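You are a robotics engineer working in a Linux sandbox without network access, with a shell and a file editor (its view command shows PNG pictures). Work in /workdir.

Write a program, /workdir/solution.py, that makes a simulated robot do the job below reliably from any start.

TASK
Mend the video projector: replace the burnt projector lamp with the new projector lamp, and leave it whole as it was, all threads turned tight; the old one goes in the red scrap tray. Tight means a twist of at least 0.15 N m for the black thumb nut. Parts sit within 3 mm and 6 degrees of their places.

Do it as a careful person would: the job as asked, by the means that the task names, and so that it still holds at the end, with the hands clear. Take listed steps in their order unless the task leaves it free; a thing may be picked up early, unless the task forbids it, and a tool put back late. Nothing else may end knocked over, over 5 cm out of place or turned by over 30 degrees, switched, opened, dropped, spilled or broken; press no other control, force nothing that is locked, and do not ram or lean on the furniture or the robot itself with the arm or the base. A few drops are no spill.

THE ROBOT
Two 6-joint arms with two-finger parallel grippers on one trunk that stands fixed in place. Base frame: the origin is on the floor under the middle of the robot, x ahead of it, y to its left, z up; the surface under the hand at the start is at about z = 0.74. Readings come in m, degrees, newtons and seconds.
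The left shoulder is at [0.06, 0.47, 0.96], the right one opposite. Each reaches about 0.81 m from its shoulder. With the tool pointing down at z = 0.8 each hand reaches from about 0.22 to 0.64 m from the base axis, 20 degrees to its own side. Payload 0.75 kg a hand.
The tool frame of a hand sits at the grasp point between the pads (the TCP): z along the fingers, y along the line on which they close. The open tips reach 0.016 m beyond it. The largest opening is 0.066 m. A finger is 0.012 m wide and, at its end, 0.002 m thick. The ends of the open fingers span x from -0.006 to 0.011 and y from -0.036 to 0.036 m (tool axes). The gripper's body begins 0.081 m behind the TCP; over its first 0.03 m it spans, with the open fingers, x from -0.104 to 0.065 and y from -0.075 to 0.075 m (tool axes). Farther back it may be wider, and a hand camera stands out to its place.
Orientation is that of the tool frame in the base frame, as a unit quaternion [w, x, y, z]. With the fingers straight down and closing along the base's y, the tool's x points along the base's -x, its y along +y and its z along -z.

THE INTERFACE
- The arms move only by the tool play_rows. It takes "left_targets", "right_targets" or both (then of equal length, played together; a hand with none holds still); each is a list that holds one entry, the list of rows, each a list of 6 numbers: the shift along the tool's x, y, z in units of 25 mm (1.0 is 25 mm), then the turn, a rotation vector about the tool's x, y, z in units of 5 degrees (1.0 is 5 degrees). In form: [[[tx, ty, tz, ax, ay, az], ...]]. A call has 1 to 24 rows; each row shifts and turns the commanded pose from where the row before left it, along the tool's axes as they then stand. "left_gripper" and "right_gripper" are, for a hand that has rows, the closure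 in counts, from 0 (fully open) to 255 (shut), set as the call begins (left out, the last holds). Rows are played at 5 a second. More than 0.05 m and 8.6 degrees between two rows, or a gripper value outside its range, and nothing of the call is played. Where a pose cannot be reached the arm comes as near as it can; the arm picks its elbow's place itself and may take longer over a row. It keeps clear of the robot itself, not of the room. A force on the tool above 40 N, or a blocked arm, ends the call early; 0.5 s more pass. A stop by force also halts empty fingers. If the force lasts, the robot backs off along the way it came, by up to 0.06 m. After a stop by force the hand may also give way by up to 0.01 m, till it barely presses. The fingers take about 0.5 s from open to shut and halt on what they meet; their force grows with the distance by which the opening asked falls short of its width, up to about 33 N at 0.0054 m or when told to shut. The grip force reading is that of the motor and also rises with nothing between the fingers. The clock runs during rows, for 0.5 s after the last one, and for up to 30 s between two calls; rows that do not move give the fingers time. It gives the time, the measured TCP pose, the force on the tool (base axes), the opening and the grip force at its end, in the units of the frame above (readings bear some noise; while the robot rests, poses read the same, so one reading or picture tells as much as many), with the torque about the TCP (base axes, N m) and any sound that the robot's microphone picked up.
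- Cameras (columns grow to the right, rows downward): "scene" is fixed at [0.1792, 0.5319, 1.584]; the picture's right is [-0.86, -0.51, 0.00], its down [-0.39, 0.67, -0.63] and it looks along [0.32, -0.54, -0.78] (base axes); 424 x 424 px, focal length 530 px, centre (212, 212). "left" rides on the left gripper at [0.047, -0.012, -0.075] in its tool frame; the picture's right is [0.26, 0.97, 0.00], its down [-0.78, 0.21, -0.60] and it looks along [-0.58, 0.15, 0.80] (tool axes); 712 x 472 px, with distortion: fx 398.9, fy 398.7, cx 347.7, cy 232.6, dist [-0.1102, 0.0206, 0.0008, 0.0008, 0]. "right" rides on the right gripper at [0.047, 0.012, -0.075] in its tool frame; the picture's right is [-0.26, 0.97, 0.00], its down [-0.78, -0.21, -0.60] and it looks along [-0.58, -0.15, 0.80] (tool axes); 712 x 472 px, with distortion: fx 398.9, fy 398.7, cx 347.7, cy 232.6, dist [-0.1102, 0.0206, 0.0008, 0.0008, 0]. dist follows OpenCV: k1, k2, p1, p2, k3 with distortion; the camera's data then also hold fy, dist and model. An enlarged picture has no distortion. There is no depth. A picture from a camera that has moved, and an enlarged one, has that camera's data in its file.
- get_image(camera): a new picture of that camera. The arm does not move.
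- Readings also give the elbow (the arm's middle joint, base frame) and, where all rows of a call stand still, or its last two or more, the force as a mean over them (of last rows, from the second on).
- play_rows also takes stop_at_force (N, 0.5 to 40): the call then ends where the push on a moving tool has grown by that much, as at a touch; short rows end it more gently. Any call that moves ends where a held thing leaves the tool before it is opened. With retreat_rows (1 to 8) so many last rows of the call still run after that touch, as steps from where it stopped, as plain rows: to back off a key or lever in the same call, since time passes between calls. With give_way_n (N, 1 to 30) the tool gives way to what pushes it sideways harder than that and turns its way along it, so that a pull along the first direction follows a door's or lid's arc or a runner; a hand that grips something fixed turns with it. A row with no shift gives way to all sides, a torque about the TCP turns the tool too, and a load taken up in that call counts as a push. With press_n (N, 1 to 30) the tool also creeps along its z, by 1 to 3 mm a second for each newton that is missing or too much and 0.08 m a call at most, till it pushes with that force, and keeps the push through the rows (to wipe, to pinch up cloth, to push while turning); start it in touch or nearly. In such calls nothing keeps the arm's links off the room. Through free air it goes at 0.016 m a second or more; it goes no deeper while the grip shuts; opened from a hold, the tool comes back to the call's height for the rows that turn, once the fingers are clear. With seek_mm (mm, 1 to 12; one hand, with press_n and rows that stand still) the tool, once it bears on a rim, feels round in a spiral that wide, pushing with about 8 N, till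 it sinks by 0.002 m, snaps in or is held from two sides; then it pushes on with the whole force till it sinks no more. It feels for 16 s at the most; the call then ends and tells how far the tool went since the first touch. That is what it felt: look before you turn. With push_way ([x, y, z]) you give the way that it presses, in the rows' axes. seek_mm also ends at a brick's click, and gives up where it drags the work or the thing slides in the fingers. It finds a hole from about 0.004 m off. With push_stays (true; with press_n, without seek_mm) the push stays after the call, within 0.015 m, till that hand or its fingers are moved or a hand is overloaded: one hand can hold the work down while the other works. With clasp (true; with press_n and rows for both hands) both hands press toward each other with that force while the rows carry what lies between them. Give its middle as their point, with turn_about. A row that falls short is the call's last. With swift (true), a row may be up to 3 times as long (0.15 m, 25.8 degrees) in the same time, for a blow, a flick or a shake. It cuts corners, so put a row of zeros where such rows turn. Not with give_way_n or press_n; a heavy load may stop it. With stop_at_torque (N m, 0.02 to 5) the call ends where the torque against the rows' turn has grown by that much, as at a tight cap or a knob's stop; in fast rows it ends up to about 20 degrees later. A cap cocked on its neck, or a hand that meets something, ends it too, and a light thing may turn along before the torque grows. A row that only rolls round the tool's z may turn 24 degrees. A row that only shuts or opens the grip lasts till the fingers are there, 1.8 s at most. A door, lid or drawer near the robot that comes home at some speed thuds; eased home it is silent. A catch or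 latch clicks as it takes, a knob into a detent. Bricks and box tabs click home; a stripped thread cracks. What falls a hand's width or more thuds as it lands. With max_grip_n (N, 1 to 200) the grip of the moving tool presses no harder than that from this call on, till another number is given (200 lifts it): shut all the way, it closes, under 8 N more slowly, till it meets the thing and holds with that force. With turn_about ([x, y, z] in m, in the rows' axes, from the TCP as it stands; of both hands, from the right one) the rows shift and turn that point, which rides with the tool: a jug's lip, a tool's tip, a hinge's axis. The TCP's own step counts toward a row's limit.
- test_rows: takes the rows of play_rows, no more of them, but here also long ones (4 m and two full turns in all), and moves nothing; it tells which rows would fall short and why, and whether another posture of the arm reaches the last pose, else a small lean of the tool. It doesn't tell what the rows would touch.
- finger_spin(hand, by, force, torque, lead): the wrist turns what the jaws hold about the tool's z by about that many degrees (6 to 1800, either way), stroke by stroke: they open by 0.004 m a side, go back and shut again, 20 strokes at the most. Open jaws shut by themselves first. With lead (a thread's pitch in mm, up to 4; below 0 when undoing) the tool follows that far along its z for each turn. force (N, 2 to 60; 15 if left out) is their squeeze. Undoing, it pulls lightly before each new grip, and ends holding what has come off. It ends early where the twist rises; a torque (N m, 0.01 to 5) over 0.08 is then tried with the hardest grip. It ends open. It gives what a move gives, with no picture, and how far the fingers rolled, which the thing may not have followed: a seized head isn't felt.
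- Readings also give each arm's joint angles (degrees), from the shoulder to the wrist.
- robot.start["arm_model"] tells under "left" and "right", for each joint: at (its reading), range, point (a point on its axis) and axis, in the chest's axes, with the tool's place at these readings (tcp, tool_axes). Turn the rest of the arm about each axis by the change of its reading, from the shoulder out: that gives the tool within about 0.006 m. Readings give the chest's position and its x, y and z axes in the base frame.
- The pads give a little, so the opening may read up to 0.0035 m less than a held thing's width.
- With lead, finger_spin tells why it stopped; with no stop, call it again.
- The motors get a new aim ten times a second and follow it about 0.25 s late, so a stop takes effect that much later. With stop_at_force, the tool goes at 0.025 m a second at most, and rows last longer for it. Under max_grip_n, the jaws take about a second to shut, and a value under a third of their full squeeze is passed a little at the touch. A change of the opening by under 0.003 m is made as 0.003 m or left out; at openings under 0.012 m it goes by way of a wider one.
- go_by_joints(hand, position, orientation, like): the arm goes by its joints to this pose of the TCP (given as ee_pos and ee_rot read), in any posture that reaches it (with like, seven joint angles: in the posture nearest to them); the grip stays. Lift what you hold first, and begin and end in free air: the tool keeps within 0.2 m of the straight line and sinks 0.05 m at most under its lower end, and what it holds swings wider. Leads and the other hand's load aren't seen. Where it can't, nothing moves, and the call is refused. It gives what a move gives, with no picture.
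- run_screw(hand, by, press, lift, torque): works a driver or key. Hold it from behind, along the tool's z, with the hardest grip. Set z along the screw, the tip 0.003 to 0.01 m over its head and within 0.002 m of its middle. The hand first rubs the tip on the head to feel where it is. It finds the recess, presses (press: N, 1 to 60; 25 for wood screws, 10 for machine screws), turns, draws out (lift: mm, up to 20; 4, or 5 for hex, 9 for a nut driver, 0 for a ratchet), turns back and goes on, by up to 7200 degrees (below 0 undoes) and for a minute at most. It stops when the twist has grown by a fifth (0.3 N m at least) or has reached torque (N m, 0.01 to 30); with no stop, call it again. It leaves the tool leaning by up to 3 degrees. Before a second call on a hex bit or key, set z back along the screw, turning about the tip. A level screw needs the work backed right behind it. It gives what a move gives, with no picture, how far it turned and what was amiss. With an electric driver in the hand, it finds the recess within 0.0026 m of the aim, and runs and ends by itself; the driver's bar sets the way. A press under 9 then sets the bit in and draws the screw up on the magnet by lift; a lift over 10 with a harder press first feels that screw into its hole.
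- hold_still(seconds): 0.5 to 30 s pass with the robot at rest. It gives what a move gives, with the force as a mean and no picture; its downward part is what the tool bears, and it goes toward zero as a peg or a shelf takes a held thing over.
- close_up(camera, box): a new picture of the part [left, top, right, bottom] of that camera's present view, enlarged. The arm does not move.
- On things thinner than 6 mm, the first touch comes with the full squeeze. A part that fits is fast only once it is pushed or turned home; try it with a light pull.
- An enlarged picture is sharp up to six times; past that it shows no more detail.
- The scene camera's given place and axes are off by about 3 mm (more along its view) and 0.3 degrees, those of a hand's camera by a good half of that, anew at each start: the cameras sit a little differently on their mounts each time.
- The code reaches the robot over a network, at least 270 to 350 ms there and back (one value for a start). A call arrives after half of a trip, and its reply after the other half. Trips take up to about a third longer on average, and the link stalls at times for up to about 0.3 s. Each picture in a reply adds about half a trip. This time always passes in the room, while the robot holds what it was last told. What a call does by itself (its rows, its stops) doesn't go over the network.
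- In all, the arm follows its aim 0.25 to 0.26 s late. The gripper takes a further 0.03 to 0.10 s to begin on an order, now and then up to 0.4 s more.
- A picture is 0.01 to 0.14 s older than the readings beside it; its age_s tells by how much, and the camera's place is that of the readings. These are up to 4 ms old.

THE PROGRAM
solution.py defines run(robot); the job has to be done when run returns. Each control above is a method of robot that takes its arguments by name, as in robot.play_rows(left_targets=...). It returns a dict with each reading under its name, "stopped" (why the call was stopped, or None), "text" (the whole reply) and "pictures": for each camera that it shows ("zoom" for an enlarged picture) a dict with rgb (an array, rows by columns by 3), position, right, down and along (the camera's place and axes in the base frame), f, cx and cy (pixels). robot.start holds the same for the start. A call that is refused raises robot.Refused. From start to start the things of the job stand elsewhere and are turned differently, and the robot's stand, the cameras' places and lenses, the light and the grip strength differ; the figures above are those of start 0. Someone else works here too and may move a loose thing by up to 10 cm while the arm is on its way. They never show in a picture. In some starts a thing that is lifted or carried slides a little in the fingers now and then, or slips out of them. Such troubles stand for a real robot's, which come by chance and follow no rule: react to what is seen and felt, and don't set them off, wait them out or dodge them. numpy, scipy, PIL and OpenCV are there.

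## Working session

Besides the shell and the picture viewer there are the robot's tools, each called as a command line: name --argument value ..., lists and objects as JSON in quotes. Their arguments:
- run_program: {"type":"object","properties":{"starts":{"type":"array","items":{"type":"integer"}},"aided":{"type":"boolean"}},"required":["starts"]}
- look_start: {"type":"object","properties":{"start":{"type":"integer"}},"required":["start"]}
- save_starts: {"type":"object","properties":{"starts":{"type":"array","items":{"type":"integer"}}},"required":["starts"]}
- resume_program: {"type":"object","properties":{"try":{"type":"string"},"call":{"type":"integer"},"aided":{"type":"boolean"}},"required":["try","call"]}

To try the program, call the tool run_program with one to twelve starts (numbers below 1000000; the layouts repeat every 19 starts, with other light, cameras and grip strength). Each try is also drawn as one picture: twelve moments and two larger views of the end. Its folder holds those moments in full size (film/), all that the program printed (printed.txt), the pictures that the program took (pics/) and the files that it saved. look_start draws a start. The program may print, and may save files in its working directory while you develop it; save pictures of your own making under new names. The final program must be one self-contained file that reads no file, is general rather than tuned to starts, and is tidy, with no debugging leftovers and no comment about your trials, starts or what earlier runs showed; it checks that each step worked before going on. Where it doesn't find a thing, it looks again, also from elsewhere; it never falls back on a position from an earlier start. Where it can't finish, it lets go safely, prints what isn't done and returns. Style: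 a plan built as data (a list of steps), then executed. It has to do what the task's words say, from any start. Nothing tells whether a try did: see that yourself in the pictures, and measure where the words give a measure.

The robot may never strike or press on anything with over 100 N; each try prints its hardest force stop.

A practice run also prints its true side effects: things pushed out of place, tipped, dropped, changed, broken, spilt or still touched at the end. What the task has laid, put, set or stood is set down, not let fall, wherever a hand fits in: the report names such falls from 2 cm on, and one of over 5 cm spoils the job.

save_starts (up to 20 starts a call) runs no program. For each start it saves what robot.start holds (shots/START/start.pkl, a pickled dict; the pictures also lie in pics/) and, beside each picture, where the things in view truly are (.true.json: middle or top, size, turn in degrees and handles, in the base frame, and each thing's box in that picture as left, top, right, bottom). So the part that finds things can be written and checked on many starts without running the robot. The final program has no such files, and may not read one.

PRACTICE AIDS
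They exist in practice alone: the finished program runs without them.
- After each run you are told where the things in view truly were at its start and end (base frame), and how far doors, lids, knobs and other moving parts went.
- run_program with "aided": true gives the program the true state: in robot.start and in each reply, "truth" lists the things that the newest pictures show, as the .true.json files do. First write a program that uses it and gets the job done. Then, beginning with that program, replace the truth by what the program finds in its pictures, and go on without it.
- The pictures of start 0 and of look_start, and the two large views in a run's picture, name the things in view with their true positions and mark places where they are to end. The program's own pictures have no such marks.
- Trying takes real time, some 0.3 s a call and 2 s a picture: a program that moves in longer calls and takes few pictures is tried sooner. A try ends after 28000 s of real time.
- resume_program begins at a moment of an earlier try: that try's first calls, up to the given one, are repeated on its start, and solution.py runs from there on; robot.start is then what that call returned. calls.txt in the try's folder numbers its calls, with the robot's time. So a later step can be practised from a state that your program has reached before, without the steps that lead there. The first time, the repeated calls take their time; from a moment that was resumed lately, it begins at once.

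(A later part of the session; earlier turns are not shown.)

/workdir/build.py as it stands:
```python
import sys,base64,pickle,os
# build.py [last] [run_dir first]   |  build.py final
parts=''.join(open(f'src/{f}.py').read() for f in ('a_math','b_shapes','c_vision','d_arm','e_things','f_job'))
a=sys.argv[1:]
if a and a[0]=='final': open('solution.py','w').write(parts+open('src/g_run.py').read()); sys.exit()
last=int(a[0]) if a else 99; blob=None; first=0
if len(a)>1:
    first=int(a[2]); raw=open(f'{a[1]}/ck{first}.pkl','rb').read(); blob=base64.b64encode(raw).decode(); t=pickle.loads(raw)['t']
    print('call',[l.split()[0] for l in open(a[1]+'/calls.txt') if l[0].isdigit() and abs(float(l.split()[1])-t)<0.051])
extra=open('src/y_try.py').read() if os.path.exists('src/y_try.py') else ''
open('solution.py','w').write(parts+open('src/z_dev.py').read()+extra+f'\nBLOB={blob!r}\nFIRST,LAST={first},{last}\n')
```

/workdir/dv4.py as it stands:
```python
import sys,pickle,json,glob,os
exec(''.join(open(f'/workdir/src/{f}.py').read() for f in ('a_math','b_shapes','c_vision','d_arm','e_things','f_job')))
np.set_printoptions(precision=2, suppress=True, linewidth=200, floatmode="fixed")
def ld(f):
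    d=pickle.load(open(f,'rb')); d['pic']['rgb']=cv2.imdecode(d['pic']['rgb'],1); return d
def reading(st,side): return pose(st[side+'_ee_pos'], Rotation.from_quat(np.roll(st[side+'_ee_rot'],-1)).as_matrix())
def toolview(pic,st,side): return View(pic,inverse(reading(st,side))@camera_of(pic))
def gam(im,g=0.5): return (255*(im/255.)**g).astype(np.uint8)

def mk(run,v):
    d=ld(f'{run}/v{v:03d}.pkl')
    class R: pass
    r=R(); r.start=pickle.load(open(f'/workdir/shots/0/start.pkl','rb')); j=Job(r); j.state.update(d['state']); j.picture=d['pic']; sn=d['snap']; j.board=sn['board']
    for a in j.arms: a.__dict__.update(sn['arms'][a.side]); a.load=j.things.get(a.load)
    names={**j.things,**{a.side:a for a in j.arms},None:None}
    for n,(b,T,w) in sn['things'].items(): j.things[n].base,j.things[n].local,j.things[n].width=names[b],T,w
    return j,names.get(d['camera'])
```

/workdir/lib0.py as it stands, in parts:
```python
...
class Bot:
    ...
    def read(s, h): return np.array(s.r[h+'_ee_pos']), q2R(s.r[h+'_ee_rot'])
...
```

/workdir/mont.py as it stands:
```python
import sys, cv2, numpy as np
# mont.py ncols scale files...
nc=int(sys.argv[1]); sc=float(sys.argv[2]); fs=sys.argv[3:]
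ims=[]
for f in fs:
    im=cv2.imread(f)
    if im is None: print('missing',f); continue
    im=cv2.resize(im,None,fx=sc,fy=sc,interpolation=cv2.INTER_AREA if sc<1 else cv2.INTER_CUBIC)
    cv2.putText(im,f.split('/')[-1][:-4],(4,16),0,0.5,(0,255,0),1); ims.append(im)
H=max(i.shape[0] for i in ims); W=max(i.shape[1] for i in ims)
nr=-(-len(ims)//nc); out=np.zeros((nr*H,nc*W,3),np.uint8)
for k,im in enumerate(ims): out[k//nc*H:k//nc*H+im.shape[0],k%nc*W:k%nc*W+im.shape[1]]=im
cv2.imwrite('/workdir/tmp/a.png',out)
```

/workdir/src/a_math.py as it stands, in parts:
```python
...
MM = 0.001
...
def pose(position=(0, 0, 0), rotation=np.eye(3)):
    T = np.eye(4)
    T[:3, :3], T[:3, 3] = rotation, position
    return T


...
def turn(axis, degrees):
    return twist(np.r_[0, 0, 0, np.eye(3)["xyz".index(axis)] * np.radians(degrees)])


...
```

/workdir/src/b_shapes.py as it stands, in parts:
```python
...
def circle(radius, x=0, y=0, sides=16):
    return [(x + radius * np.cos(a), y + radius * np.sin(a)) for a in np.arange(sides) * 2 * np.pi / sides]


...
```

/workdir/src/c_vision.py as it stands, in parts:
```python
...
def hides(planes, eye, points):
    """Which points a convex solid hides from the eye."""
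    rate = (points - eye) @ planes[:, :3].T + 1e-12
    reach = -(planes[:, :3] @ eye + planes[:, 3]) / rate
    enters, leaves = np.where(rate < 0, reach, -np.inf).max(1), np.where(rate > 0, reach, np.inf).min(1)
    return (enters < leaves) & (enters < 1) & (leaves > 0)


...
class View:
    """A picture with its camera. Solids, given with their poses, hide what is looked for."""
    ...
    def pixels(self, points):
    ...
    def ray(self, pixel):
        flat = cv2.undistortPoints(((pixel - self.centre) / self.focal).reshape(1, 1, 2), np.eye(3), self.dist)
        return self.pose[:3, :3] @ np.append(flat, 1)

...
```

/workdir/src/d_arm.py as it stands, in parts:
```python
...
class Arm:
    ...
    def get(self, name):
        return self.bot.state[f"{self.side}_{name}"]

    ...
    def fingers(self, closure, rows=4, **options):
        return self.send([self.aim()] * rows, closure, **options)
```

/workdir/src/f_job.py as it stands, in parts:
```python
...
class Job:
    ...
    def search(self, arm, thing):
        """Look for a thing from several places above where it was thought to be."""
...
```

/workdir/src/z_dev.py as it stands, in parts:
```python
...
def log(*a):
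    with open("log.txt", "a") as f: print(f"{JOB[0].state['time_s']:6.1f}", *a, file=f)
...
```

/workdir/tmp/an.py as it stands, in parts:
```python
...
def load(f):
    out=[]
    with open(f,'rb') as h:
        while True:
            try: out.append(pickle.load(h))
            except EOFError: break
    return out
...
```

```bash
cd /workdir && for s in 0 18; do sed -n '/===== 7/,$p' runs/019_start$s/log.txt | grep -v "settle True" | cut -c1-150 | head -60; done
```

```text
 460.0 ===== 7 scrap ['old lamp']
 460.0   grip old lamp ('right', 0, 90)
 460.0   grip old lamp ('right', 3, 90)
 469.3 v037 sight r projector 0.66/243 0.67/247 OK err [-0.6 11.6 -0.5][ 2.7 -1.1 -0.8] moved [-1.0  0.0] 0.3
 479.8   sink 4 [0.5 0.2 0.3][-0.3 -0.5 -0.2] F [0.0, 0.4, 2.2]
 486.4 v038 load old lamp 0.62/58 OK change [-3.3 -0.0 -0.3][-0.0 -0.9 -0.4]
 492.2 v039 sight r tray 0.84/31 0.73/27 OK err [-0.6 11.6 -2.5][ 1.8 -0.2 -0.8] moved [-0.8 10.3] -0.6
 494.3 v040 sight r tray 0.62/21 0.76/26 FAIL err [-0.6 11.6 -2.5][ 1.8 -0.2 -0.8] moved [0.0 0.0] 0.0
 497.7 v041 sight r tray 0.66/23 0.92/34 OK err [-0.6 11.6 -2.5][ 1.9 -0.3 -0.8] moved [-155.2   16.0] -0.4
 503.2 v042 load old lamp 0.66/61 OK change [ 0.1 -0.0  0.0][ 0.0 -0.1  0.1]
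 512.7   sink 2 [ 3.2  5.0 26.7][ 1.1 -0.3 -0.1] F [-2.7, -1.9, 20.7]
 512.7 TROUBLE something is under the old lamp
 514.6 v043 sight r tray 0.20/7 0.75/12 FAIL err [-0.6 11.6 -2.5][ 1.9 -0.3 -0.8] moved [0.0 0.0] 0.0
 517.7 v044 sight r tray 0.14/6 0.73/40 OK err [-0.6 11.6 -2.5][ 1.9 -0.2 -0.8] moved [  8.5 -54.4] 43.7
 522.7 v045 load old lamp 0.68/65 OK change [ 2.1 -0.1  0.0][0.0 1.8 0.6]
 532.3   sink 3 [ 1.4  1.4 11.7][ 0.6 -0.4  0.1] F [-2.7, -2.1, 19.7]
 532.3 TROUBLE something is under the old lamp
 534.4 v046 sight r tray 0.03/1 0.00/0 FAIL err [-0.6 11.6 -2.5][ 1.9 -0.2 -0.8] moved [0.0 0.0] 0.0
 537.5 v047 sight r tray 0.03/1 0.61/20 FAIL err [-0.6 11.6 -2.5][ 1.9 -0.2 -0.8] moved [0.0 0.0] 0.0
 539.7 v048 sight r tray 0.00/0 0.00/0 FAIL err [-0.6 11.6 -2.5][ 1.9 -0.2 -0.8] moved [0.0 0.0] 0.0
 542.6 v049 sight r tray 0.00/0 0.73/30 OK err [-0.6 11.6 -2.5][ 2.0 -0.2 -0.8] moved [-138.2  179.8] -43.6
 547.9 v050 load old lamp 0.25/25 FAIL change [0.0 0.0 0.0][0.0 0.0 0.0]
 550.4   !! play_rows stopped in row 2 (right hand): the force on the tool passed its limit at 40 N (the readings are from after the stop); the comman
 550.4 TROUBLE the right arm was stopped in row 2 (right hand): the force on the tool passed its limit at 40 N (the readings are from after the stop);
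 434.4 ===== 7 scrap ['old lamp']
 434.4   grip old lamp ('right', 0, 90)
 434.4   grip old lamp ('right', 0, 90)
 443.4 v035 sight r projector 0.62/235 0.62/235 OK err [-3.1 -4.4 -2.0][ 0.3 -1.1 -3.7] moved [-0.2 -0.3] -0.0
 450.7   sink 2 [-1.3 -0.5  1.0][0.2 0.6 0.3] F [-5.2, -3.9, 0.9]
 457.0 v036 load old lamp 0.56/58 OK change [-1.7 -0.7  2.0][ 0.6 -0.2  0.0]
 462.2 v037 sight r tray 0.79/26 0.79/26 FAIL err [-3.1 -4.4 -2.0][ 0.3 -1.1 -3.7] moved [0.0 0.0] 0.0
 465.7 v038 sight r tray 0.61/20 0.83/29 FAIL err [-3.1 -4.4 -2.0][ 0.3 -1.1 -3.7] moved [0.0 0.0] 0.0
 468.2 v039 sight r tray 0.00/0 0.67/38 OK err [-3.1 -4.4 -2.0][ 0.2 -0.9 -3.7] moved [-122.3    9.2] -3.7
 473.4 v040 load old lamp 0.33/31 FAIL change [0.0 0.0 0.0][0.0 0.0 0.0]
 480.9   sink 2 [ 2.1  3.9 27.9][ 1.0 -1.3 -0.1] F [-3.5, -1.8, 22.2]
 480.9 TROUBLE something is under the old lamp
 482.7 v041 sight r tray 0.79/27 0.85/29 FAIL err [-3.1 -4.4 -2.0][ 0.2 -0.9 -3.7] moved [0.0 0.0] 0.0
 485.9 v042 sight r tray 0.34/12 0.75/33 OK err [-3.1 -4.4 -2.2][-0.4 -1.0 -3.7] moved [-157.6  177.4] 0.6
 491.1 v043 load old lamp 0.68/70 OK change [3.7 1.0 0.2][-0.7  3.4  0.1]
 506.5   sink 9 [ 1.5  0.7 -6.8][ 0.1  0.1 -0.2] F [-1.7, -0.6, 9.1]
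 509.8   !! play_rows None ['heard: thud, thud'] 
 511.3 ===== 8 fit ['new lamp']
 511.3   grip new lamp ('right', 0, 90)
 511.3   grip new lamp None
 511.3   grip new lamp ('left', 0, -90)
 522.1 v044 sight l new lamp 0.67/135 0.69/138 OK err [0.0 0.0 2.8][-3.9  3.8  0.1] moved [0.0 1.6] -1.6
 523.8 v045 sight l new lamp 0.60/118 0.64/127 OK err [0.0 0.0 3.2][-3.8  3.8  0.1] moved [ 0.5 -0.4] -0.1
 533.2   sink 3 [-0.3  0.5  0.6][-0.5  0.3 -0.2] F [0.1, 0.3, 1.3]
 538.1 v046 load new lamp 0.62/83 OK change [ 0.2  0.0 -2.1][ 0.2 -0.3  0.3]
 538.1   grip new lamp ('right', 0, 90)
 538.1   spot new lamp [-165.0  135.0]
 549.1 v047 load new lamp 0.55/74 OK change [ 0.0 -0.0  0.1][ 0.1  0.1 -0.1]
 559.3   sink 5 [-0.4 -0.5  2.1][ 0.0 -0.3  0.0] F [-4.9, 6.9, 8.9]
 564.2   grip new lamp ('right', 0, 90)
 577.2 v048 sight r new lamp 0.70/140 0.71/142 OK err [-3.1 -4.4 -0.6][ 0.8 -1.2 -3.7] moved [3.1 2.3] 5.3
 578.9 v049 sight r new lamp 0.59/114 0.70/138 OK err [-3.1 -4.4 -0.9][ 0.7 -1.4 -3.7] moved [-0.4 -0.1] -0.2
 585.9   sink 3 [ 0.1 -0.1  0.0][-0.2 -0.1 -0.0] F [0.5, 2.3, 2.2]
 590.8 v050 load new lamp 0.62/75 OK change [-0.6 -1.0 -2.1][ 0.8 -0.2 -0.1]
 600.6 v051 sight r projector 0.68/96 0.68/97 OK err [-3.1 -4.4 -1.1][ 0.3 -1.4 -3.7] moved [ 0.2 -0.8] 0.1
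 600.6 v051 load new lamp 0.59/65 OK change [ 0.1  1.1 -0.6][-1.0 -0.0 -0.0]
 605.0 v052 load new lamp 0.54/60 OK change [ 1.4  3.0 -1.9][-2.3  1.1 -0.3]
 605.0 v052 sight r projector 0.41/53 0.57/75 OK err [-3.1 -4.4 -1.1][ 0.6 -0.8 -3.7] moved [-0.6  2.8] -0.1
 622.6   sink 8 [ 1.7 -1.8 50.8][ 0.0 -0.8  0.0] F [4.9, 3.9, 8.6]
 624.0 v053 load new lamp 0.57/63 OK change [-1.5 -3.2  2.6][ 2.3 -1.1  0.4]
 624.0 v053 sight r projector 0.51/67 0.57/75 OK err [-3.1 -4.4 -0.6][ 0.6 -1.0 -3.7] moved [0.2 0.0] 0.1
 645.7   sink 10 [ 1.2  0.3 -0.7][ 0.8 -0.1 -0.2] F [2.1, 2.6, 7.2]
 650.9 ===== 9 fit ['bar']
 650.9   grip bar ('right', 6, 0)
 650.9   grip bar ('right', 6, 0)
 657.9 v054 sight r bar 0.08/12 0.84/111 OK err [-3.1 -4.4 -0.8][ 0.8  1.0 -3.7] moved [25.5 22.5] 0.4
 664.4 v055 sight r bar 0.00/0 0.76/91 OK err [-3.1 -4.4 -0.8][ 0.9  0.7 -3.7] moved [34.3 35.6] -1.2
 670.9 v056 sight r bar 0.49/74 0.53/80 FAIL err [-3.1 -4.4 -0.8][ 0.9  0.7 -3.7] moved [0.0 0.0] 0.0
 678.5 v057 sight r bar 0.69/108 0.69/107 OK err [-3.1 -4.4  0.3][ 0.2  0.3 -3.7] moved [-2.8 -0.8] 0.1
 678.5   grip bar ('right', 3, 0)
 684.3 v058 sight r bar 0.55/86 0.56/87 OK err [-3.1 -4.4 -1.4][ 0.1 -0.1 -3.7] moved [ 3.4 -0.3] 0.2
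 689.1   !! play_rows stopped in row 2 (right hand): the force on the tool passed its limit at 40 N (the readings are from after the stop); the comman
 694.6   settle False 6 [-4.6  5.8  1.4][ 0.7 -0.3  0.6]
 702.3   sink 5 [-9.7  4.3 -1.1][-1.7 -2.7 -0.3] F [-9.6, -5.5, 8.8]
 706.8   !! play_rows stopped in row 1 (right hand): the force on the tool passed its limit at 42 N (the readings are from after the stop); the comman
 710.1 TROUBLE the fingers have missed the bar
 710.1   grip bar ('right', 3, 0)
 710.1   grip bar ('right', 3, 0)
 711.8 v059 sight r bar 0.05/7 0.62/66 OK err [-3.1 -4.4 -1.4][ 0.5  0.3 -3.7] moved [17.6 -8.6] -2.0
 713.4 v060 sight r bar 0.58/71 0.65/79 OK err [-3.1 -4.4 -1.2][ 0.6  0.2 -3.7] moved [0.2 0.4] -0.1
```

```bash
cd /workdir && python3 mont.py 3 0.7 runs/019_start0/v039.jpg runs/019_start0/v040.jpg runs/019_start0/v041.jpg runs/019_start18/v054.jpg runs/019_start18/v055.jpg runs/019_start18/v058.jpg runs/019_start18/v051.jpg runs/019_start18/v052.jpg runs/019_start9/v057.jpg
```

```text
(no output)
```

View /workdir/tmp/a.png

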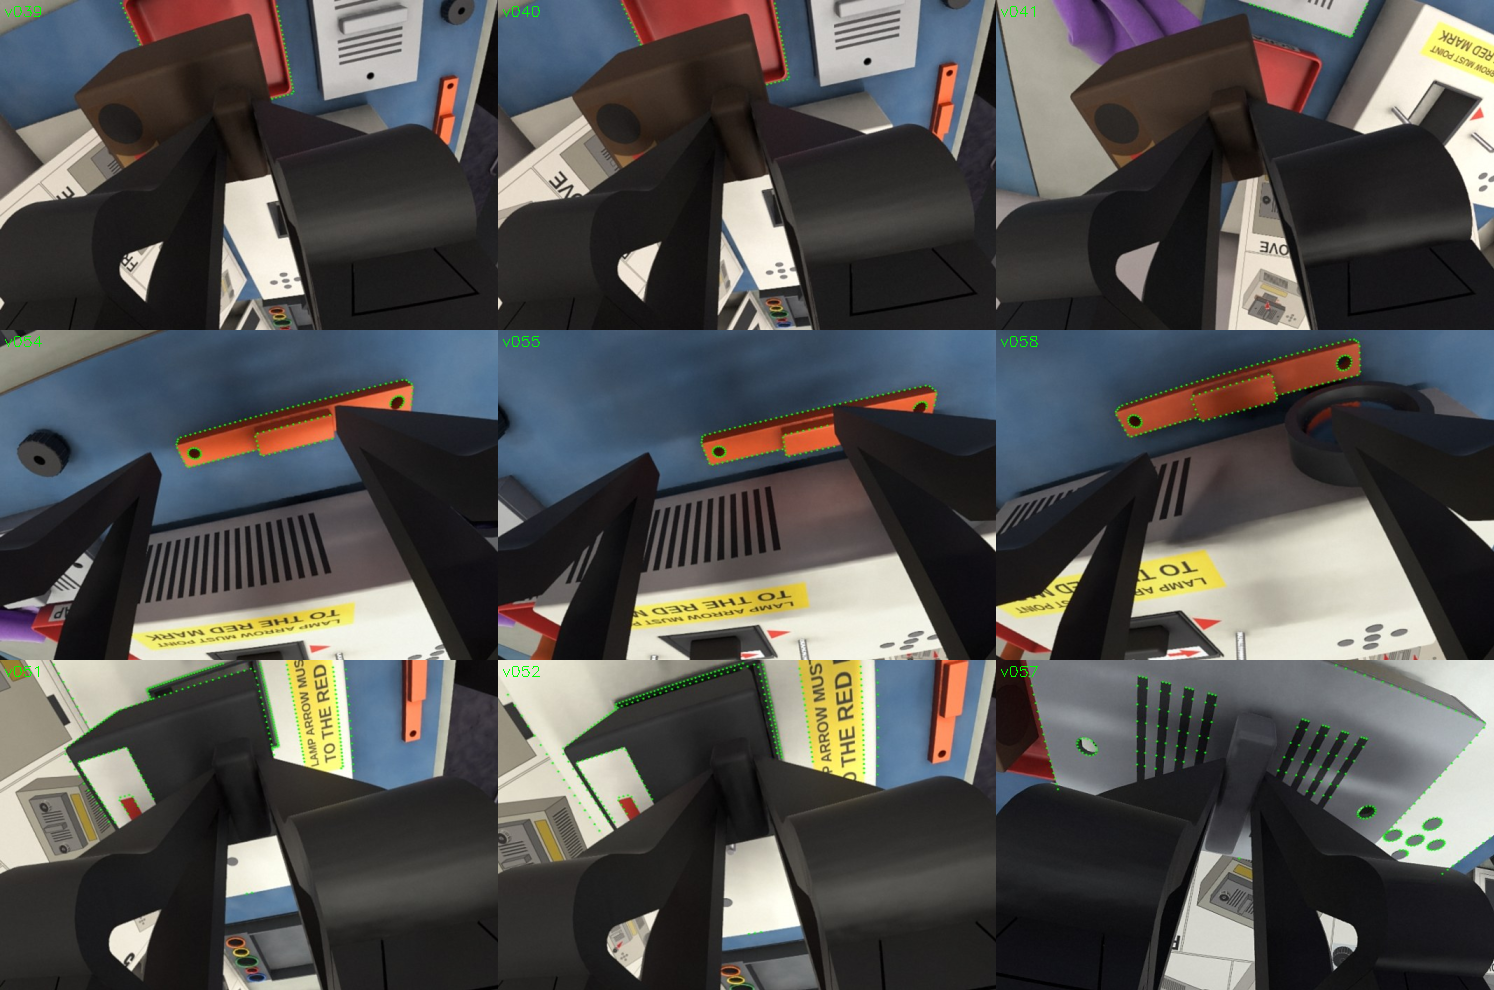

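```bash
cd /workdir && cat > tmp/p7.py <<'E'
exec(open('/workdir/dv4.py').read())
import re
# tilt error in heading frame
for s in (9,18,0):
  run=f'runs/019_start{s}'; last=None
  for l in open(run+'/log.txt'):
    m=re.search(r'v(\d+) sight (\w) ([a-z ]+) \S+ \S+ OK err \[(.*?)\]\[(.*?)\]',l)
    if not m or 'nut' in m[3] or 'tray' in m[3] and int(m[1])>8: continue
    d=pickle.load(open(f'{run}/v{m[1]}.pkl','rb')); p=np.array(d['state'][d['camera']+'_ee_pos']); v=p[:2]-[0.06,0.47 if m[2]=='l' else -0.47]; h=np.degrees(np.arctan2(v[1],v[0]))
    key=(m[2],round(h/8),round(np.linalg.norm(v)/.04),d['snap']['arms'][d['camera']]['load'])
    if key==last: continue
    last=key; e=turn('z',-h)[:3,:3]@np.array(m[5].split(),float)
    print(s,m[1],m[2],m[3],key[3],'h %.0f r %.0f'%(h,np.linalg.norm(v)*1e3),'z',m[4].split()[2],e[:2])
E
python3 tmp/p7.py
cat > tmp/p8.py <<'E'
exec(open('/workdir/dv4.py').read())
ims=[]
for run,v in (('runs/019_start9',66),('runs/019_start9',83),('runs/019_start9',62),('runs/019_start0',42)):
    j,a=mk(run,v); vw=View(j.picture,a.mount); im=gam(j.picture['rgb'][:,:,::-1]).copy(); w=a.get('grip_width')/MM/2
    for sd in(-1,1):
        for y in (4,25,45):
            P=np.array([(x,sd*(y+w),z) for x,z in circle(21,1,-53,40)])*MM; u=vw.pixels(P); ok=((P-vw.eye)@vw.pose[:3,2])>0.01
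            for p in u[ok]: cv2.circle(im,(int(p[0]),int(p[1])),2,(0,255,0) if y==4 else (0,255,255) if y==25 else (0,0,255),-1)
    g=np.stack(np.meshgrid(np.arange(0,712,8),np.arange(0,472,8)),-1).reshape(-1,2).astype(float); R=np.array([vw.ray(p) for p in g])*.3+vw.eye
    h=np.any([hides(f,vw.eye,R) for f in fingers(a.get('grip_width'))],0)
    for p in g[h]: cv2.circle(im,(int(p[0]),int(p[1])),1,(255,0,255),-1)
    ims.append(im)
cv2.imwrite('tmp/a.png',np.vstack([np.hstack(ims[:2]),np.hstack(ims[2:])]))
E
python3 tmp/p8.py
```

```text
9 003 l new lamp None h -23 r 270 z 2.1 [4.18 1.41]
9 004 r tray None h 35 r 439 z -3.0 [3.72 1.30]
9 005 r cover None h 48 r 577 z 3.1 [3.47 1.21]
9 006 r cover None h 48 r 580 z 2.8 [4.07 1.89]
9 007 r cover None h 48 r 578 z 2.9 [4.01 1.97]
9 008 r cover None h 48 r 582 z 3.8 [3.46 2.13]
9 009 r cover None h 48 r 577 z 3.1 [3.52 2.07]
9 011 r cover None h 48 r 581 z 2.9 [3.37 1.93]
9 012 r cover None h 48 r 577 z 3.1 [3.29 1.87]
9 014 r cover None h 48 r 583 z 2.6 [3.54 1.29]
9 017 l cover None h -46 r 551 z -2.0 [4.87 1.25]
9 030 l cover None h -51 r 594 z -0.4 [5.52 1.67]
9 036 r projector None h 53 r 609 z 3.3 [3.24 0.68]
9 043 l new lamp None h -26 r 412 z -1.0 [4.67 1.14]
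9 046 l projector new lamp h -52 r 579 z -2.7 [4.82 1.42]
9 049 l bar None h -65 r 469 z -2.4 [3.84 2.06]
9 051 l projector bar h -50 r 593 z -0.3 [5.29 1.20]
9 053 l cover None h -37 r 286 z -2.2 [4.34 1.88]
9 056 l projector cover h -50 r 590 z 0.5 [5.06 2.05]
9 064 r cover right nut h 49 r 583 z 2.1 [ 3.94 -1.59]
9 069 r cover None h 49 r 584 z 1.4 [3.52 0.69]
9 071 r cover None h 48 r 578 z 2.9 [3.47 1.22]
9 081 l cover left nut h -47 r 556 z -3.2 [ 4.00 -1.14]
9 085 l cover None h -46 r 559 z -6.5 [4.42 1.58]
18 002 l new lamp None h -31 r 461 z 5.2 [-5.83 -0.04]
18 003 r tray None h 22 r 427 z -5.1 [-0.32 -0.52]
18 004 r cover None h 37 r 538 z -0.1 [-0.44 -0.92]
18 005 r cover None h 37 r 544 z -0.1 [-0.46 -0.78]
18 017 r cover None h 45 r 614 z 0.5 [-0.00 -1.41]
18 029 r cover None h 42 r 578 z 0.3 [-0.29 -1.08]
18 044 l new lamp None h -33 r 542 z 2.8 [-5.34  1.09]
18 045 l new lamp None h -33 r 539 z 3.2 [-5.25  1.13]
18 048 r new lamp None h 64 r 576 z -0.6 [-0.73 -1.24]
18 051 r projector new lamp h 42 r 560 z -1.1 [-0.72 -1.24]
18 054 r bar None h 58 r 487 z -0.8 [ 1.27 -0.15]
18 055 r bar None h 57 r 520 z -0.8 [ 1.08 -0.37]
18 057 r bar None h 56 r 487 z 0.3 [0.36 0.00]
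18 058 r bar None h 56 r 568 z -1.4 [-0.03 -0.14]
18 062 r bar None h 54 r 488 z 0.8 [0.72 0.03]
0 003 l new lamp None h -28 r 293 z 0.4 [3.94 1.54]
0 004 r tray None h 30 r 414 z -4.2 [ 1.28 -2.37]
0 005 r cover None h 45 r 544 z 0.2 [ 1.14 -2.68]
0 006 r cover None h 44 r 540 z 0.3 [ 0.96 -2.74]
0 007 r cover None h 44 r 538 z -0.3 [ 1.17 -2.10]
0 018 l cover None h -49 r 589 z -2.3 [4.08 1.50]
0 031 r cover None h 48 r 581 z 0.9 [ 0.84 -2.74]
0 034 r projector None h 48 r 578 z 0.6 [ 0.94 -2.66]
```

View /workdir/tmp/a.png

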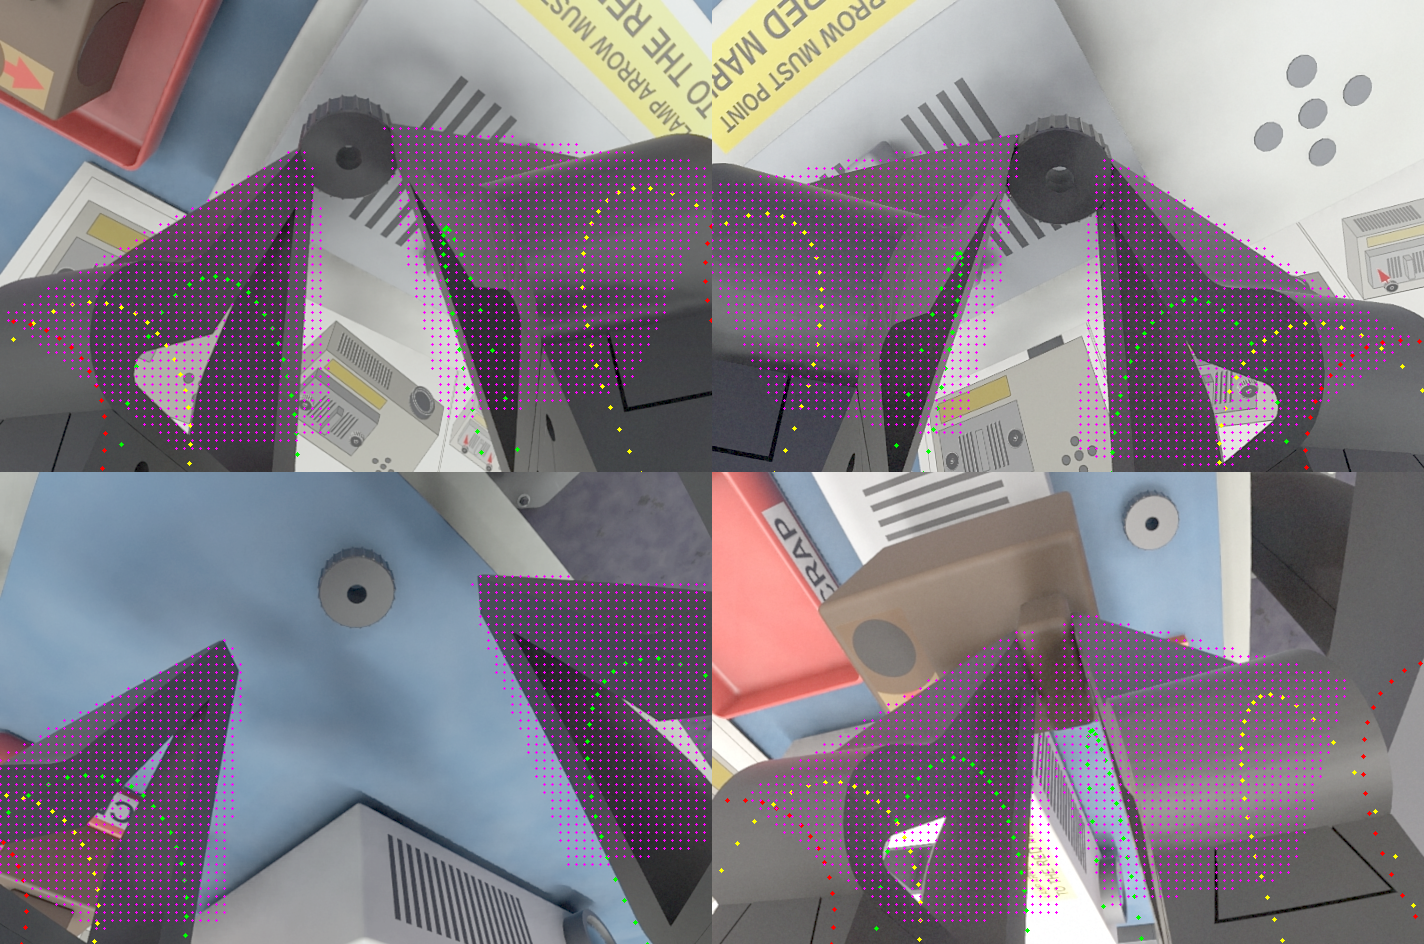

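```bash
cd /workdir; wc -l src/*.py build.py fake.py dv4.py; cat src/a_math.py src/b_shapes.py
```

```text
   74 src/a_math.py
  108 src/b_shapes.py
  149 src/c_vision.py
  226 src/d_arm.py
   69 src/e_things.py
  403 src/f_job.py
   81 src/z_dev.py
   11 build.py
   22 fake.py
   17 dv4.py
 1160 total
import cv2
import numpy as np
from scipy.spatial import ConvexHull
from scipy.spatial.transform import Rotation

MM = 0.001
DOWN = np.diag([-1.0, 1.0, -1.0, 1.0])


class Trouble(Exception):
    """A step did not work out."""


# ---------------------------------------------------------------- poses

def pose(position=(0, 0, 0), rotation=np.eye(3)):
    T = np.eye(4)
    T[:3, :3], T[:3, 3] = rotation, position
    return T


def twist(vector):
    """Pose from a shift and a rotation vector."""
    vector = np.asarray(vector, float)
    return pose(vector[:3], cv2.Rodrigues(vector[3:])[0])


def untwist(T):
    return np.r_[T[:3, 3], Rotation.from_matrix(T[:3, :3]).as_rotvec()]


def turn(axis, degrees):
    return twist(np.r_[0, 0, 0, np.eye(3)["xyz".index(axis)] * np.radians(degrees)])


def up(height):
    return pose((0, 0, height))


def inverse(T):
    return pose(-T[:3, :3].T @ T[:3, 3], T[:3, :3].T)


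def apply(T, points):
    return np.asarray(points) @ T[:3, :3].T + T[:3, 3]


def unit(v):
    return v / (np.linalg.norm(v, axis=-1, keepdims=True) + 1e-12)


def yaw_of(T):
    """Heading in degrees, taken from the y axis."""
    return np.degrees(np.arctan2(-T[0, 1], T[1, 1]))


def tilt_of(T):
    return np.degrees(np.arccos(np.clip(abs(T[2, 2]), 0, 1)))


def nearest_rotation(columns):
    u, _, vt = np.linalg.svd(np.array(columns, float).T)
    return u @ vt


def gap(A, B):
    """Shift and rotation vector, in base axes, that lead from pose A to pose B."""
    return np.r_[B[:3, 3] - A[:3, 3], Rotation.from_matrix(B[:3, :3] @ A[:3, :3].T).as_rotvec()]


def nudged(T, vector):
    """T shifted and turned about its own origin, in base axes."""
    return pose(T[:3, 3] + vector[:3], twist(vector)[:3, :3] @ T[:3, :3])



# ---------------------------------------------------------------- shapes (in mm, origin under the middle)

DARK, LIGHT, RED, YELLOW, EITHER = range(5)
CUES = np.float32([[-1, -1, -1], [1, 1, 1], [2, -1, -1], [1, 1, -2], [1, 1, 1]]) / 3
Z = np.array([0.0, 0.0, 1.0])


def oblong(x0, x1, y0, y1):
    return [(x0, y0), (x1, y0), (x1, y1), (x0, y1)]


def circle(radius, x=0, y=0, sides=16):
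    return [(x + radius * np.cos(a), y + radius * np.sin(a)) for a in np.arange(sides) * 2 * np.pi / sides]


def edge(a, b, inward, cue, face=Z, other=-Z, spacing=3, least=1):
    """Samples of an edge; it shows where just one of its two faces is turned to the camera."""
    count = max(least, round(np.linalg.norm(b - a) / spacing))
    return [np.r_[(a + (b - a) * (i + 0.5) / count) * MM, unit(b - a), inward, face, other, cue] for i in range(count)]


def walls(corners, z):
    """Ends and outward normal of each side of a counterclockwise polygon."""
    points = np.array([(x, y, z) for x, y in corners], float)
    return [(a, b, unit(np.cross(b - a, Z))) for a, b in zip(points, np.roll(points, -1, 0))]


def patch(corners, z, cue, spacing=3, least=1):
    """Outline of a level patch that stands out from its surroundings by the cue."""
    return [sample for a, b, out in walls(corners, z) for sample in edge(a, b, -out, cue, Z, -Z, spacing, least)]


def prism(corners, bottom, top, cue):
    """Silhouette of an upright prism."""
    sides, rise, samples = walls(corners, bottom), Z * (top - bottom), []
    for (a, b, out), (_, _, before) in zip(sides, sides[-1:] + sides):
        samples += edge(a, b, Z - out, cue, out, -Z) + edge(a + rise, b + rise, -Z - out, cue, out, Z)
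        samples += edge(a, a + rise, -out - before, cue, out, before)
    return samples


def hull(points):
    return ConvexHull(np.array(points) * MM).equations


def block(corners, bottom, top):
    """A solid that hides edges, slightly shrunk so that it spares its own."""
    return hull([(x, y, z) for x, y in corners for z in (bottom, top)]) + [0, 0, 0, 0.3 * MM]


def fingers(opening):
    outline = [(8, 0, 17), (8, 3.5, 17), (-3, 0, 20), (-3, 3.5, 20), (15, 0, -20), (16, 19, -20),
               (22, 0, -45), (22, 32, -45), (-23, 0, -42), (-23, 32, -42)]
    return [hull([(x, side * (y + opening / MM / 2 - 1), z) for x, y, z in outline]) for side in (-1, 1)]


class Shape:
    """Edges to look for, solids that hide edges, the turn in degrees after which it looks the same,
    and the share of its edges that has to show."""

    def __init__(self, outlines, solids, period=360, needs=0.5):
        self.edges, self.solids, self.period, self.needs = np.vstack(outlines), solids, period, needs
        self.middle = self.edges[:, :3].mean(0)


def jaws(opening, camera_side):
    """The fingers' silhouettes as their camera sees them; it sits nearer to one of them."""
    near = [(14.83, 16.59, -16.54), (8.21, 0.48, 18.22), (-1.35, -0.07, 16.13), (-25.85, 6.72, -49.88)]
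    far = [(16.09, 18.66, -22.28), (8.49, 0.03, 16.99), (-1.5, -0.29, 16.28), (-22.22, 5.65, -40.28)]
    outlines = []
    for side, corners in ((camera_side, near), (-camera_side, far)):
        corners = (np.array(corners) + (0, opening / MM / 2, 0)) * (1, side, 1)
        outlines += [edge(a, b, unit(corners.mean(0) - (a + b) / 2), DARK, spacing=2) for a, b in zip(corners, corners[1:])]
    return Shape(outlines, [])


STUD, STUD_TOP = 56, 33
STUDS = [circle(3, 0, y) for y in (-STUD, STUD)]
HOLES = [circle(3.7, 0, y) for y in (-STUD, STUD)]
CASE = oblong(-94.8, 93.7, -84, 193.5)
BUTTONS = [circle(6.2, 48.3 + x, 140.5 + y) for x, y in ((0, 0), (18, 0), (-18, 0), (0, 19), (0, -19))]
SLOTS = [oblong(-29.9, 29.9, y - 1.5, y + 1.5) for y in (-36, -29, -22, -15, 15, 22, 29, 36)]
LID, STRIP, STRIP_GRIP = oblong(-47.8, 47.8, -72, 72), oblong(-7.8, 7.8, -63.8, 63.8), oblong(-6.9, 6.9, -19.8, 19.8)
ARROW = [(19.5, -6), (25.3, -6), (25.3, 7), (30.4, 7), (22.4, 21), (14.4, 7), (19.5, 7)]
LAMP_BODY = oblong(-35, 35, -29, 29)
LAMP_SOLIDS = [block(LAMP_BODY, 0, 52), block(oblong(-28.5, -17, -15.5, 15.5), 52, 67)]

PROJECTOR = Shape(
    [patch(CASE, 0, LIGHT, 6), patch(oblong(-39.6, 39.3, -33.3, 33.3), 0, DARK, 2),
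     patch([(-30.8, 36.8), (-12.7, 36.8), (-21.7, 51.4)], 0, RED, 2), patch(oblong(-86.4, -56.6, -65, 65), 0, YELLOW),
     *(patch(button, 0, DARK) for button in BUTTONS), *(prism(stud, 0, STUD_TOP - 1, EITHER) for stud in STUDS)],
    [block(CASE, -78, 0)])
COVER = Shape(
    [patch(LID, 21, EITHER), *(patch(slot, 21, DARK, 6, 3) for slot in SLOTS), *(patch(hole, 21, EITHER) for hole in HOLES)],
    [block(LID, 0, 21), block(oblong(-28, 28, -6, 6), 21, 36)], 180)
BAR = Shape(
    [prism(STRIP, 0, 8.5, YELLOW), patch(STRIP_GRIP, 17.4, EITHER), *(patch(hole, 8.5, EITHER) for hole in HOLES)],
    [block(STRIP, 0, 8.5), block(STRIP_GRIP, 8.5, 17.4)], 180)
NUT = Shape([prism(circle(12.6, sides=48), 6, 14, DARK), patch(circle(12.5, sides=24), 14, EITHER)],
            [block(circle(12), 6, 13.5)], 0)
NEW_LAMP = Shape(
    [prism(LAMP_BODY, 0, 52, DARK), patch(oblong(12.2, 32.6, -23.3, 23.3), 52, LIGHT, 2), patch(ARROW, 52, RED, 2)],
    LAMP_SOLIDS)
OLD_LAMP = Shape(
    [prism(LAMP_BODY, 0, 52, EITHER), patch(circle(9.5, 22.4, -12.5), 52, DARK), patch(ARROW, 52, RED, 2)], LAMP_SOLIDS)
TRAY = Shape([patch(oblong(-61.2, 61.2, -61.2, 61.2), 28, RED, 4)], [], 90)
```

```bash
cd /workdir; cat src/c_vision.py
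```

```text
# ---------------------------------------------------------------- pictures

def sample(image, pixels):
    pixels = pixels.astype(np.float32)
    return cv2.remap(image, pixels[..., 0], pixels[..., 1], cv2.INTER_LINEAR, borderMode=cv2.BORDER_REPLICATE)


def hides(planes, eye, points):
    """Which points a convex solid hides from the eye."""
    rate = (points - eye) @ planes[:, :3].T + 1e-12
    reach = -(planes[:, :3] @ eye + planes[:, 3]) / rate
    enters, leaves = np.where(rate < 0, reach, -np.inf).max(1), np.where(rate > 0, reach, np.inf).min(1)
    return (enters < leaves) & (enters < 1) & (leaves > 0)


def camera_of(picture):
    return pose(picture["position"], nearest_rotation([picture["right"], picture["down"], picture["along"]]))


def merit(fit):
    _, share, count = fit
    return share * count ** 0.3


class View:
    """A picture with its camera. Solids, given with their poses, hide what is looked for."""

    def __init__(self, picture, camera):
        self.image = cv2.GaussianBlur(picture["rgb"].astype(np.float32), (0, 0), 0.8) + 14
        self.size = np.array(self.image.shape[1::-1])
        self.focal = np.array([picture["f"], picture.get("fy", picture["f"])])
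        self.centre = np.array([picture["cx"], picture["cy"]])
        self.dist = np.array(picture.get("dist", np.zeros(5)), float)
        self.pose, self.eye = camera, camera[:3, 3]
        self.solids, self.maps = [], {}

    def pixels(self, points):
        local = (points - self.eye) @ self.pose[:3, :3]
        x, y = np.clip(local[..., :2] / np.maximum(local[..., 2:], 1e-3), -2, 2).T
        k1, k2, p1, p2, _ = self.dist
        r = x * x + y * y
        k = 1 + k1 * r + k2 * r * r
        bent = [x * k + 2 * p1 * x * y + p2 * (r + 2 * x * x), y * k + p1 * (r + 2 * y * y) + 2 * p2 * x * y]
        return np.array(bent).T * self.focal + self.centre

    def ray(self, pixel):
        flat = cv2.undistortPoints(((pixel - self.centre) / self.focal).reshape(1, 1, 2), np.eye(3), self.dist)
        return self.pose[:3, :3] @ np.append(flat, 1)

    def edges(self, shape, T, margin=-4):
        """The samples of a shape at T that should show: points, pixels, inward normals and cues."""
        E, eye = shape.edges, apply(inverse(T), self.eye)
        sight = eye - E[:, :3]
        E = E[(sight * E[:, 9:12]).sum(1) * (sight * E[:, 12:15]).sum(1) < 0]
        points = apply(T, E[:, :3])
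        pixels = self.pixels(points)
        shown = ((pixels > -margin) & (pixels < self.size + margin)).all(1)
        for place, solid in [(T, own) for own in shape.solids] + self.solids * (margin < 0):
            back = inverse(place)
            shown &= ~hides(solid, apply(back, self.eye), apply(back, points))
        E, points, pixels = E[shown], points[shown], pixels[shown]
        along, inward = (self.pixels(points + 1e-4 * E[:, i:i + 3] @ T[:3, :3].T) - pixels for i in (3, 6))
        normals = unit(along[:, ::-1] * [-1, 1])
        normals *= np.where((normals * inward).sum(1) < 0, -1, 1)[:, None]
        return E[:, :3], pixels, normals, E[:, 15].astype(int)

    def evidence(self, cue, sector, stride, pad):
        """How much each pixel looks like an edge of one cue and direction."""
        if cue not in self.maps:
            level = cv2.GaussianBlur(np.log(self.image) @ CUES[cue], (0, 0), 0.5 * stride)
            self.maps[cue] = [cv2.Sobel(level, cv2.CV_32F, dx, 1 - dx)[::stride, ::stride] / 8 for dx in (1, 0)]
        if (cue, sector, pad) not in self.maps:
            gx, gy = self.maps[cue]
            strength = np.hypot(gx, gy) + 1e-6
            match = (gx * np.cos(sector * np.pi / 12) + gy * np.sin(sector * np.pi / 12)) / strength
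            match = np.abs(match) if cue == EITHER else np.maximum(match, 0)
            match = (match ** 6 * strength ** 2 / (strength ** 2 + 0.025 ** 2)).astype(np.float32)
            self.maps[cue, sector, pad] = np.pad(cv2.GaussianBlur(match, (0, 0), 0.8), pad)
        return self.maps[cue, sector, pad]

    def slide(self, shape, T, radius):
        """Best place of a shape within some pixels of where T shows it: its score and its pose."""
        stride = 2 if self.size[0] > 500 else 1
        _, pixels, normals, cues = self.edges(shape, T, radius / 2)
        if len(pixels) < 12:
            return 0, T
        pick = slice(None, None, len(pixels) // 130 + 1)
        sectors = np.round(np.arctan2(normals[:, 1], normals[:, 0]) * 12 / np.pi).astype(int) % 24
        r = int(radius / stride)
        total = np.zeros((2 * r + 1, 2 * r + 1), np.float32)
        for (u, v), cue, sector in zip(np.round(pixels[pick] / stride).astype(int) + r + 2, cues[pick], sectors[pick]):
            total += self.evidence(cue, sector, stride, 2 * r + 2)[v:v + 2 * r + 1, u:u + 2 * r + 1]
        shift = (np.array(np.unravel_index(total.argmax(), total.shape))[::-1] - r) * stride
        depth = (apply(T, shape.middle) - self.eye) @ self.pose[:3, 2]
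        moved = (self.ray(pixels.mean(0) + shift) - self.ray(pixels.mean(0))) * depth
        return total.max() / len(pixels[pick]), pose(moved) @ T

    def fit(self, shape, T, expected, pivot, spread):
        """Pull the edges of a shape at T onto those in the picture.

        The pose may differ from the expected one by a spread (mm, degrees) about the pivot's axes.
        Gives the pose, and the share and the number of samples that lie on an edge.
        """
        stiffness = np.diag(1 / np.r_[np.array(spread[:3]) * MM, np.radians(spread[3:])] ** 2)
        back = inverse(pivot) @ expected
        state = untwist(inverse(pivot) @ T @ inverse(back))
        for reach in (10, 7, 5, 4, 3, 2, 2):
            points, pixels, normals, cues = self.edges(shape, pivot @ twist(state) @ back)
            if len(points) < 12:
                return T, 0, 0
            steps = np.arange(-reach - 1, reach + 1.1, 0.5)
            profile = sample(self.image, pixels[:, None] + steps[:, None] * normals[:, None])
            slope = ((profile[:, 2:] - profile[:, :-2]) / profile.mean(1)[:, None] * CUES[cues][:, None]).sum(2)
            slope = np.where(cues[:, None] == EITHER, np.abs(slope), slope)
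            peak = np.clip((slope / (1 + (steps[1:-1] / reach) ** 2)).argmax(1), 1, slope.shape[1] - 2)
            before, best, after = (slope[np.arange(len(peak)), peak + i] for i in (-1, 0, 1))
            bend = np.minimum(before - 2 * best + after, -1e-9)
            offset = steps[peak + 1] + np.clip(0.25 * (before - after) / bend, -0.5, 0.5)
            found = (best > 0.03) & (best >= before) & (best >= after)
            J = np.array([((self.pixels(apply(pivot @ twist(state + 1e-5 * axis) @ back, points)) - pixels)
                           * normals).sum(1) / 1e-5 for axis in np.eye(6)]).T
            change = np.zeros(6)
            for _ in range(6):
                weight = 0.5 * found / (1 + ((offset - J @ change) / (0.2 * reach + 0.1)) ** 2)
                change = np.linalg.solve(J.T @ (J * weight[:, None]) + stiffness, J.T @ (weight * offset) - stiffness @ state)
            state = state + change
        good = found & (np.abs(offset - J @ change) < 1.2)
        return pivot @ twist(state) @ back, good.mean(), good.sum()

    def find(self, shape, expected, pivot, spread, radius, swing, roam=0):
        """Search round the expected pose: by pixels, by degrees of heading and by metres over the table."""
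        middle = apply(expected, shape.middle)
        swing = min(swing, shape.period / 2)
        yaws = np.linspace(-swing, swing, 2 * int(np.ceil(swing / (3 if swing < 20 else 6))) + 1)
        tile = np.linalg.norm(middle - self.eye) * 1.2 * radius / self.focal[0]
        offsets = np.arange(-int(roam / tile + 0.5), int(roam / tile + 0.5) + 1) * tile
        heights = (0,) if roam or spread[2] < 3 else (-7 * MM, 0, 7 * MM)
        guesses = [self.slide(shape, pose((x, y, z)) @ expected @ turn("z", yaw), radius)
                   for x in offsets for y in offsets for z in heights for yaw in yaws]
        fits = []
        for _, T in sorted(guesses, key=lambda guess: -guess[0])[:4]:
            if roam:
                way = apply(T, shape.middle) - self.eye
                T = self.slide(shape, pose(way * (middle[2] - self.eye[2] - way[2]) / way[2]) @ T, 12)[1]
            fits.append(self.fit(shape, T, pose(*T[:3, 3][None] * [1, 1, 0] + expected[:3, 3] * Z, T[:3, :3])
                                 if roam else expected, pivot, spread))
        return max(fits, key=merit)
```

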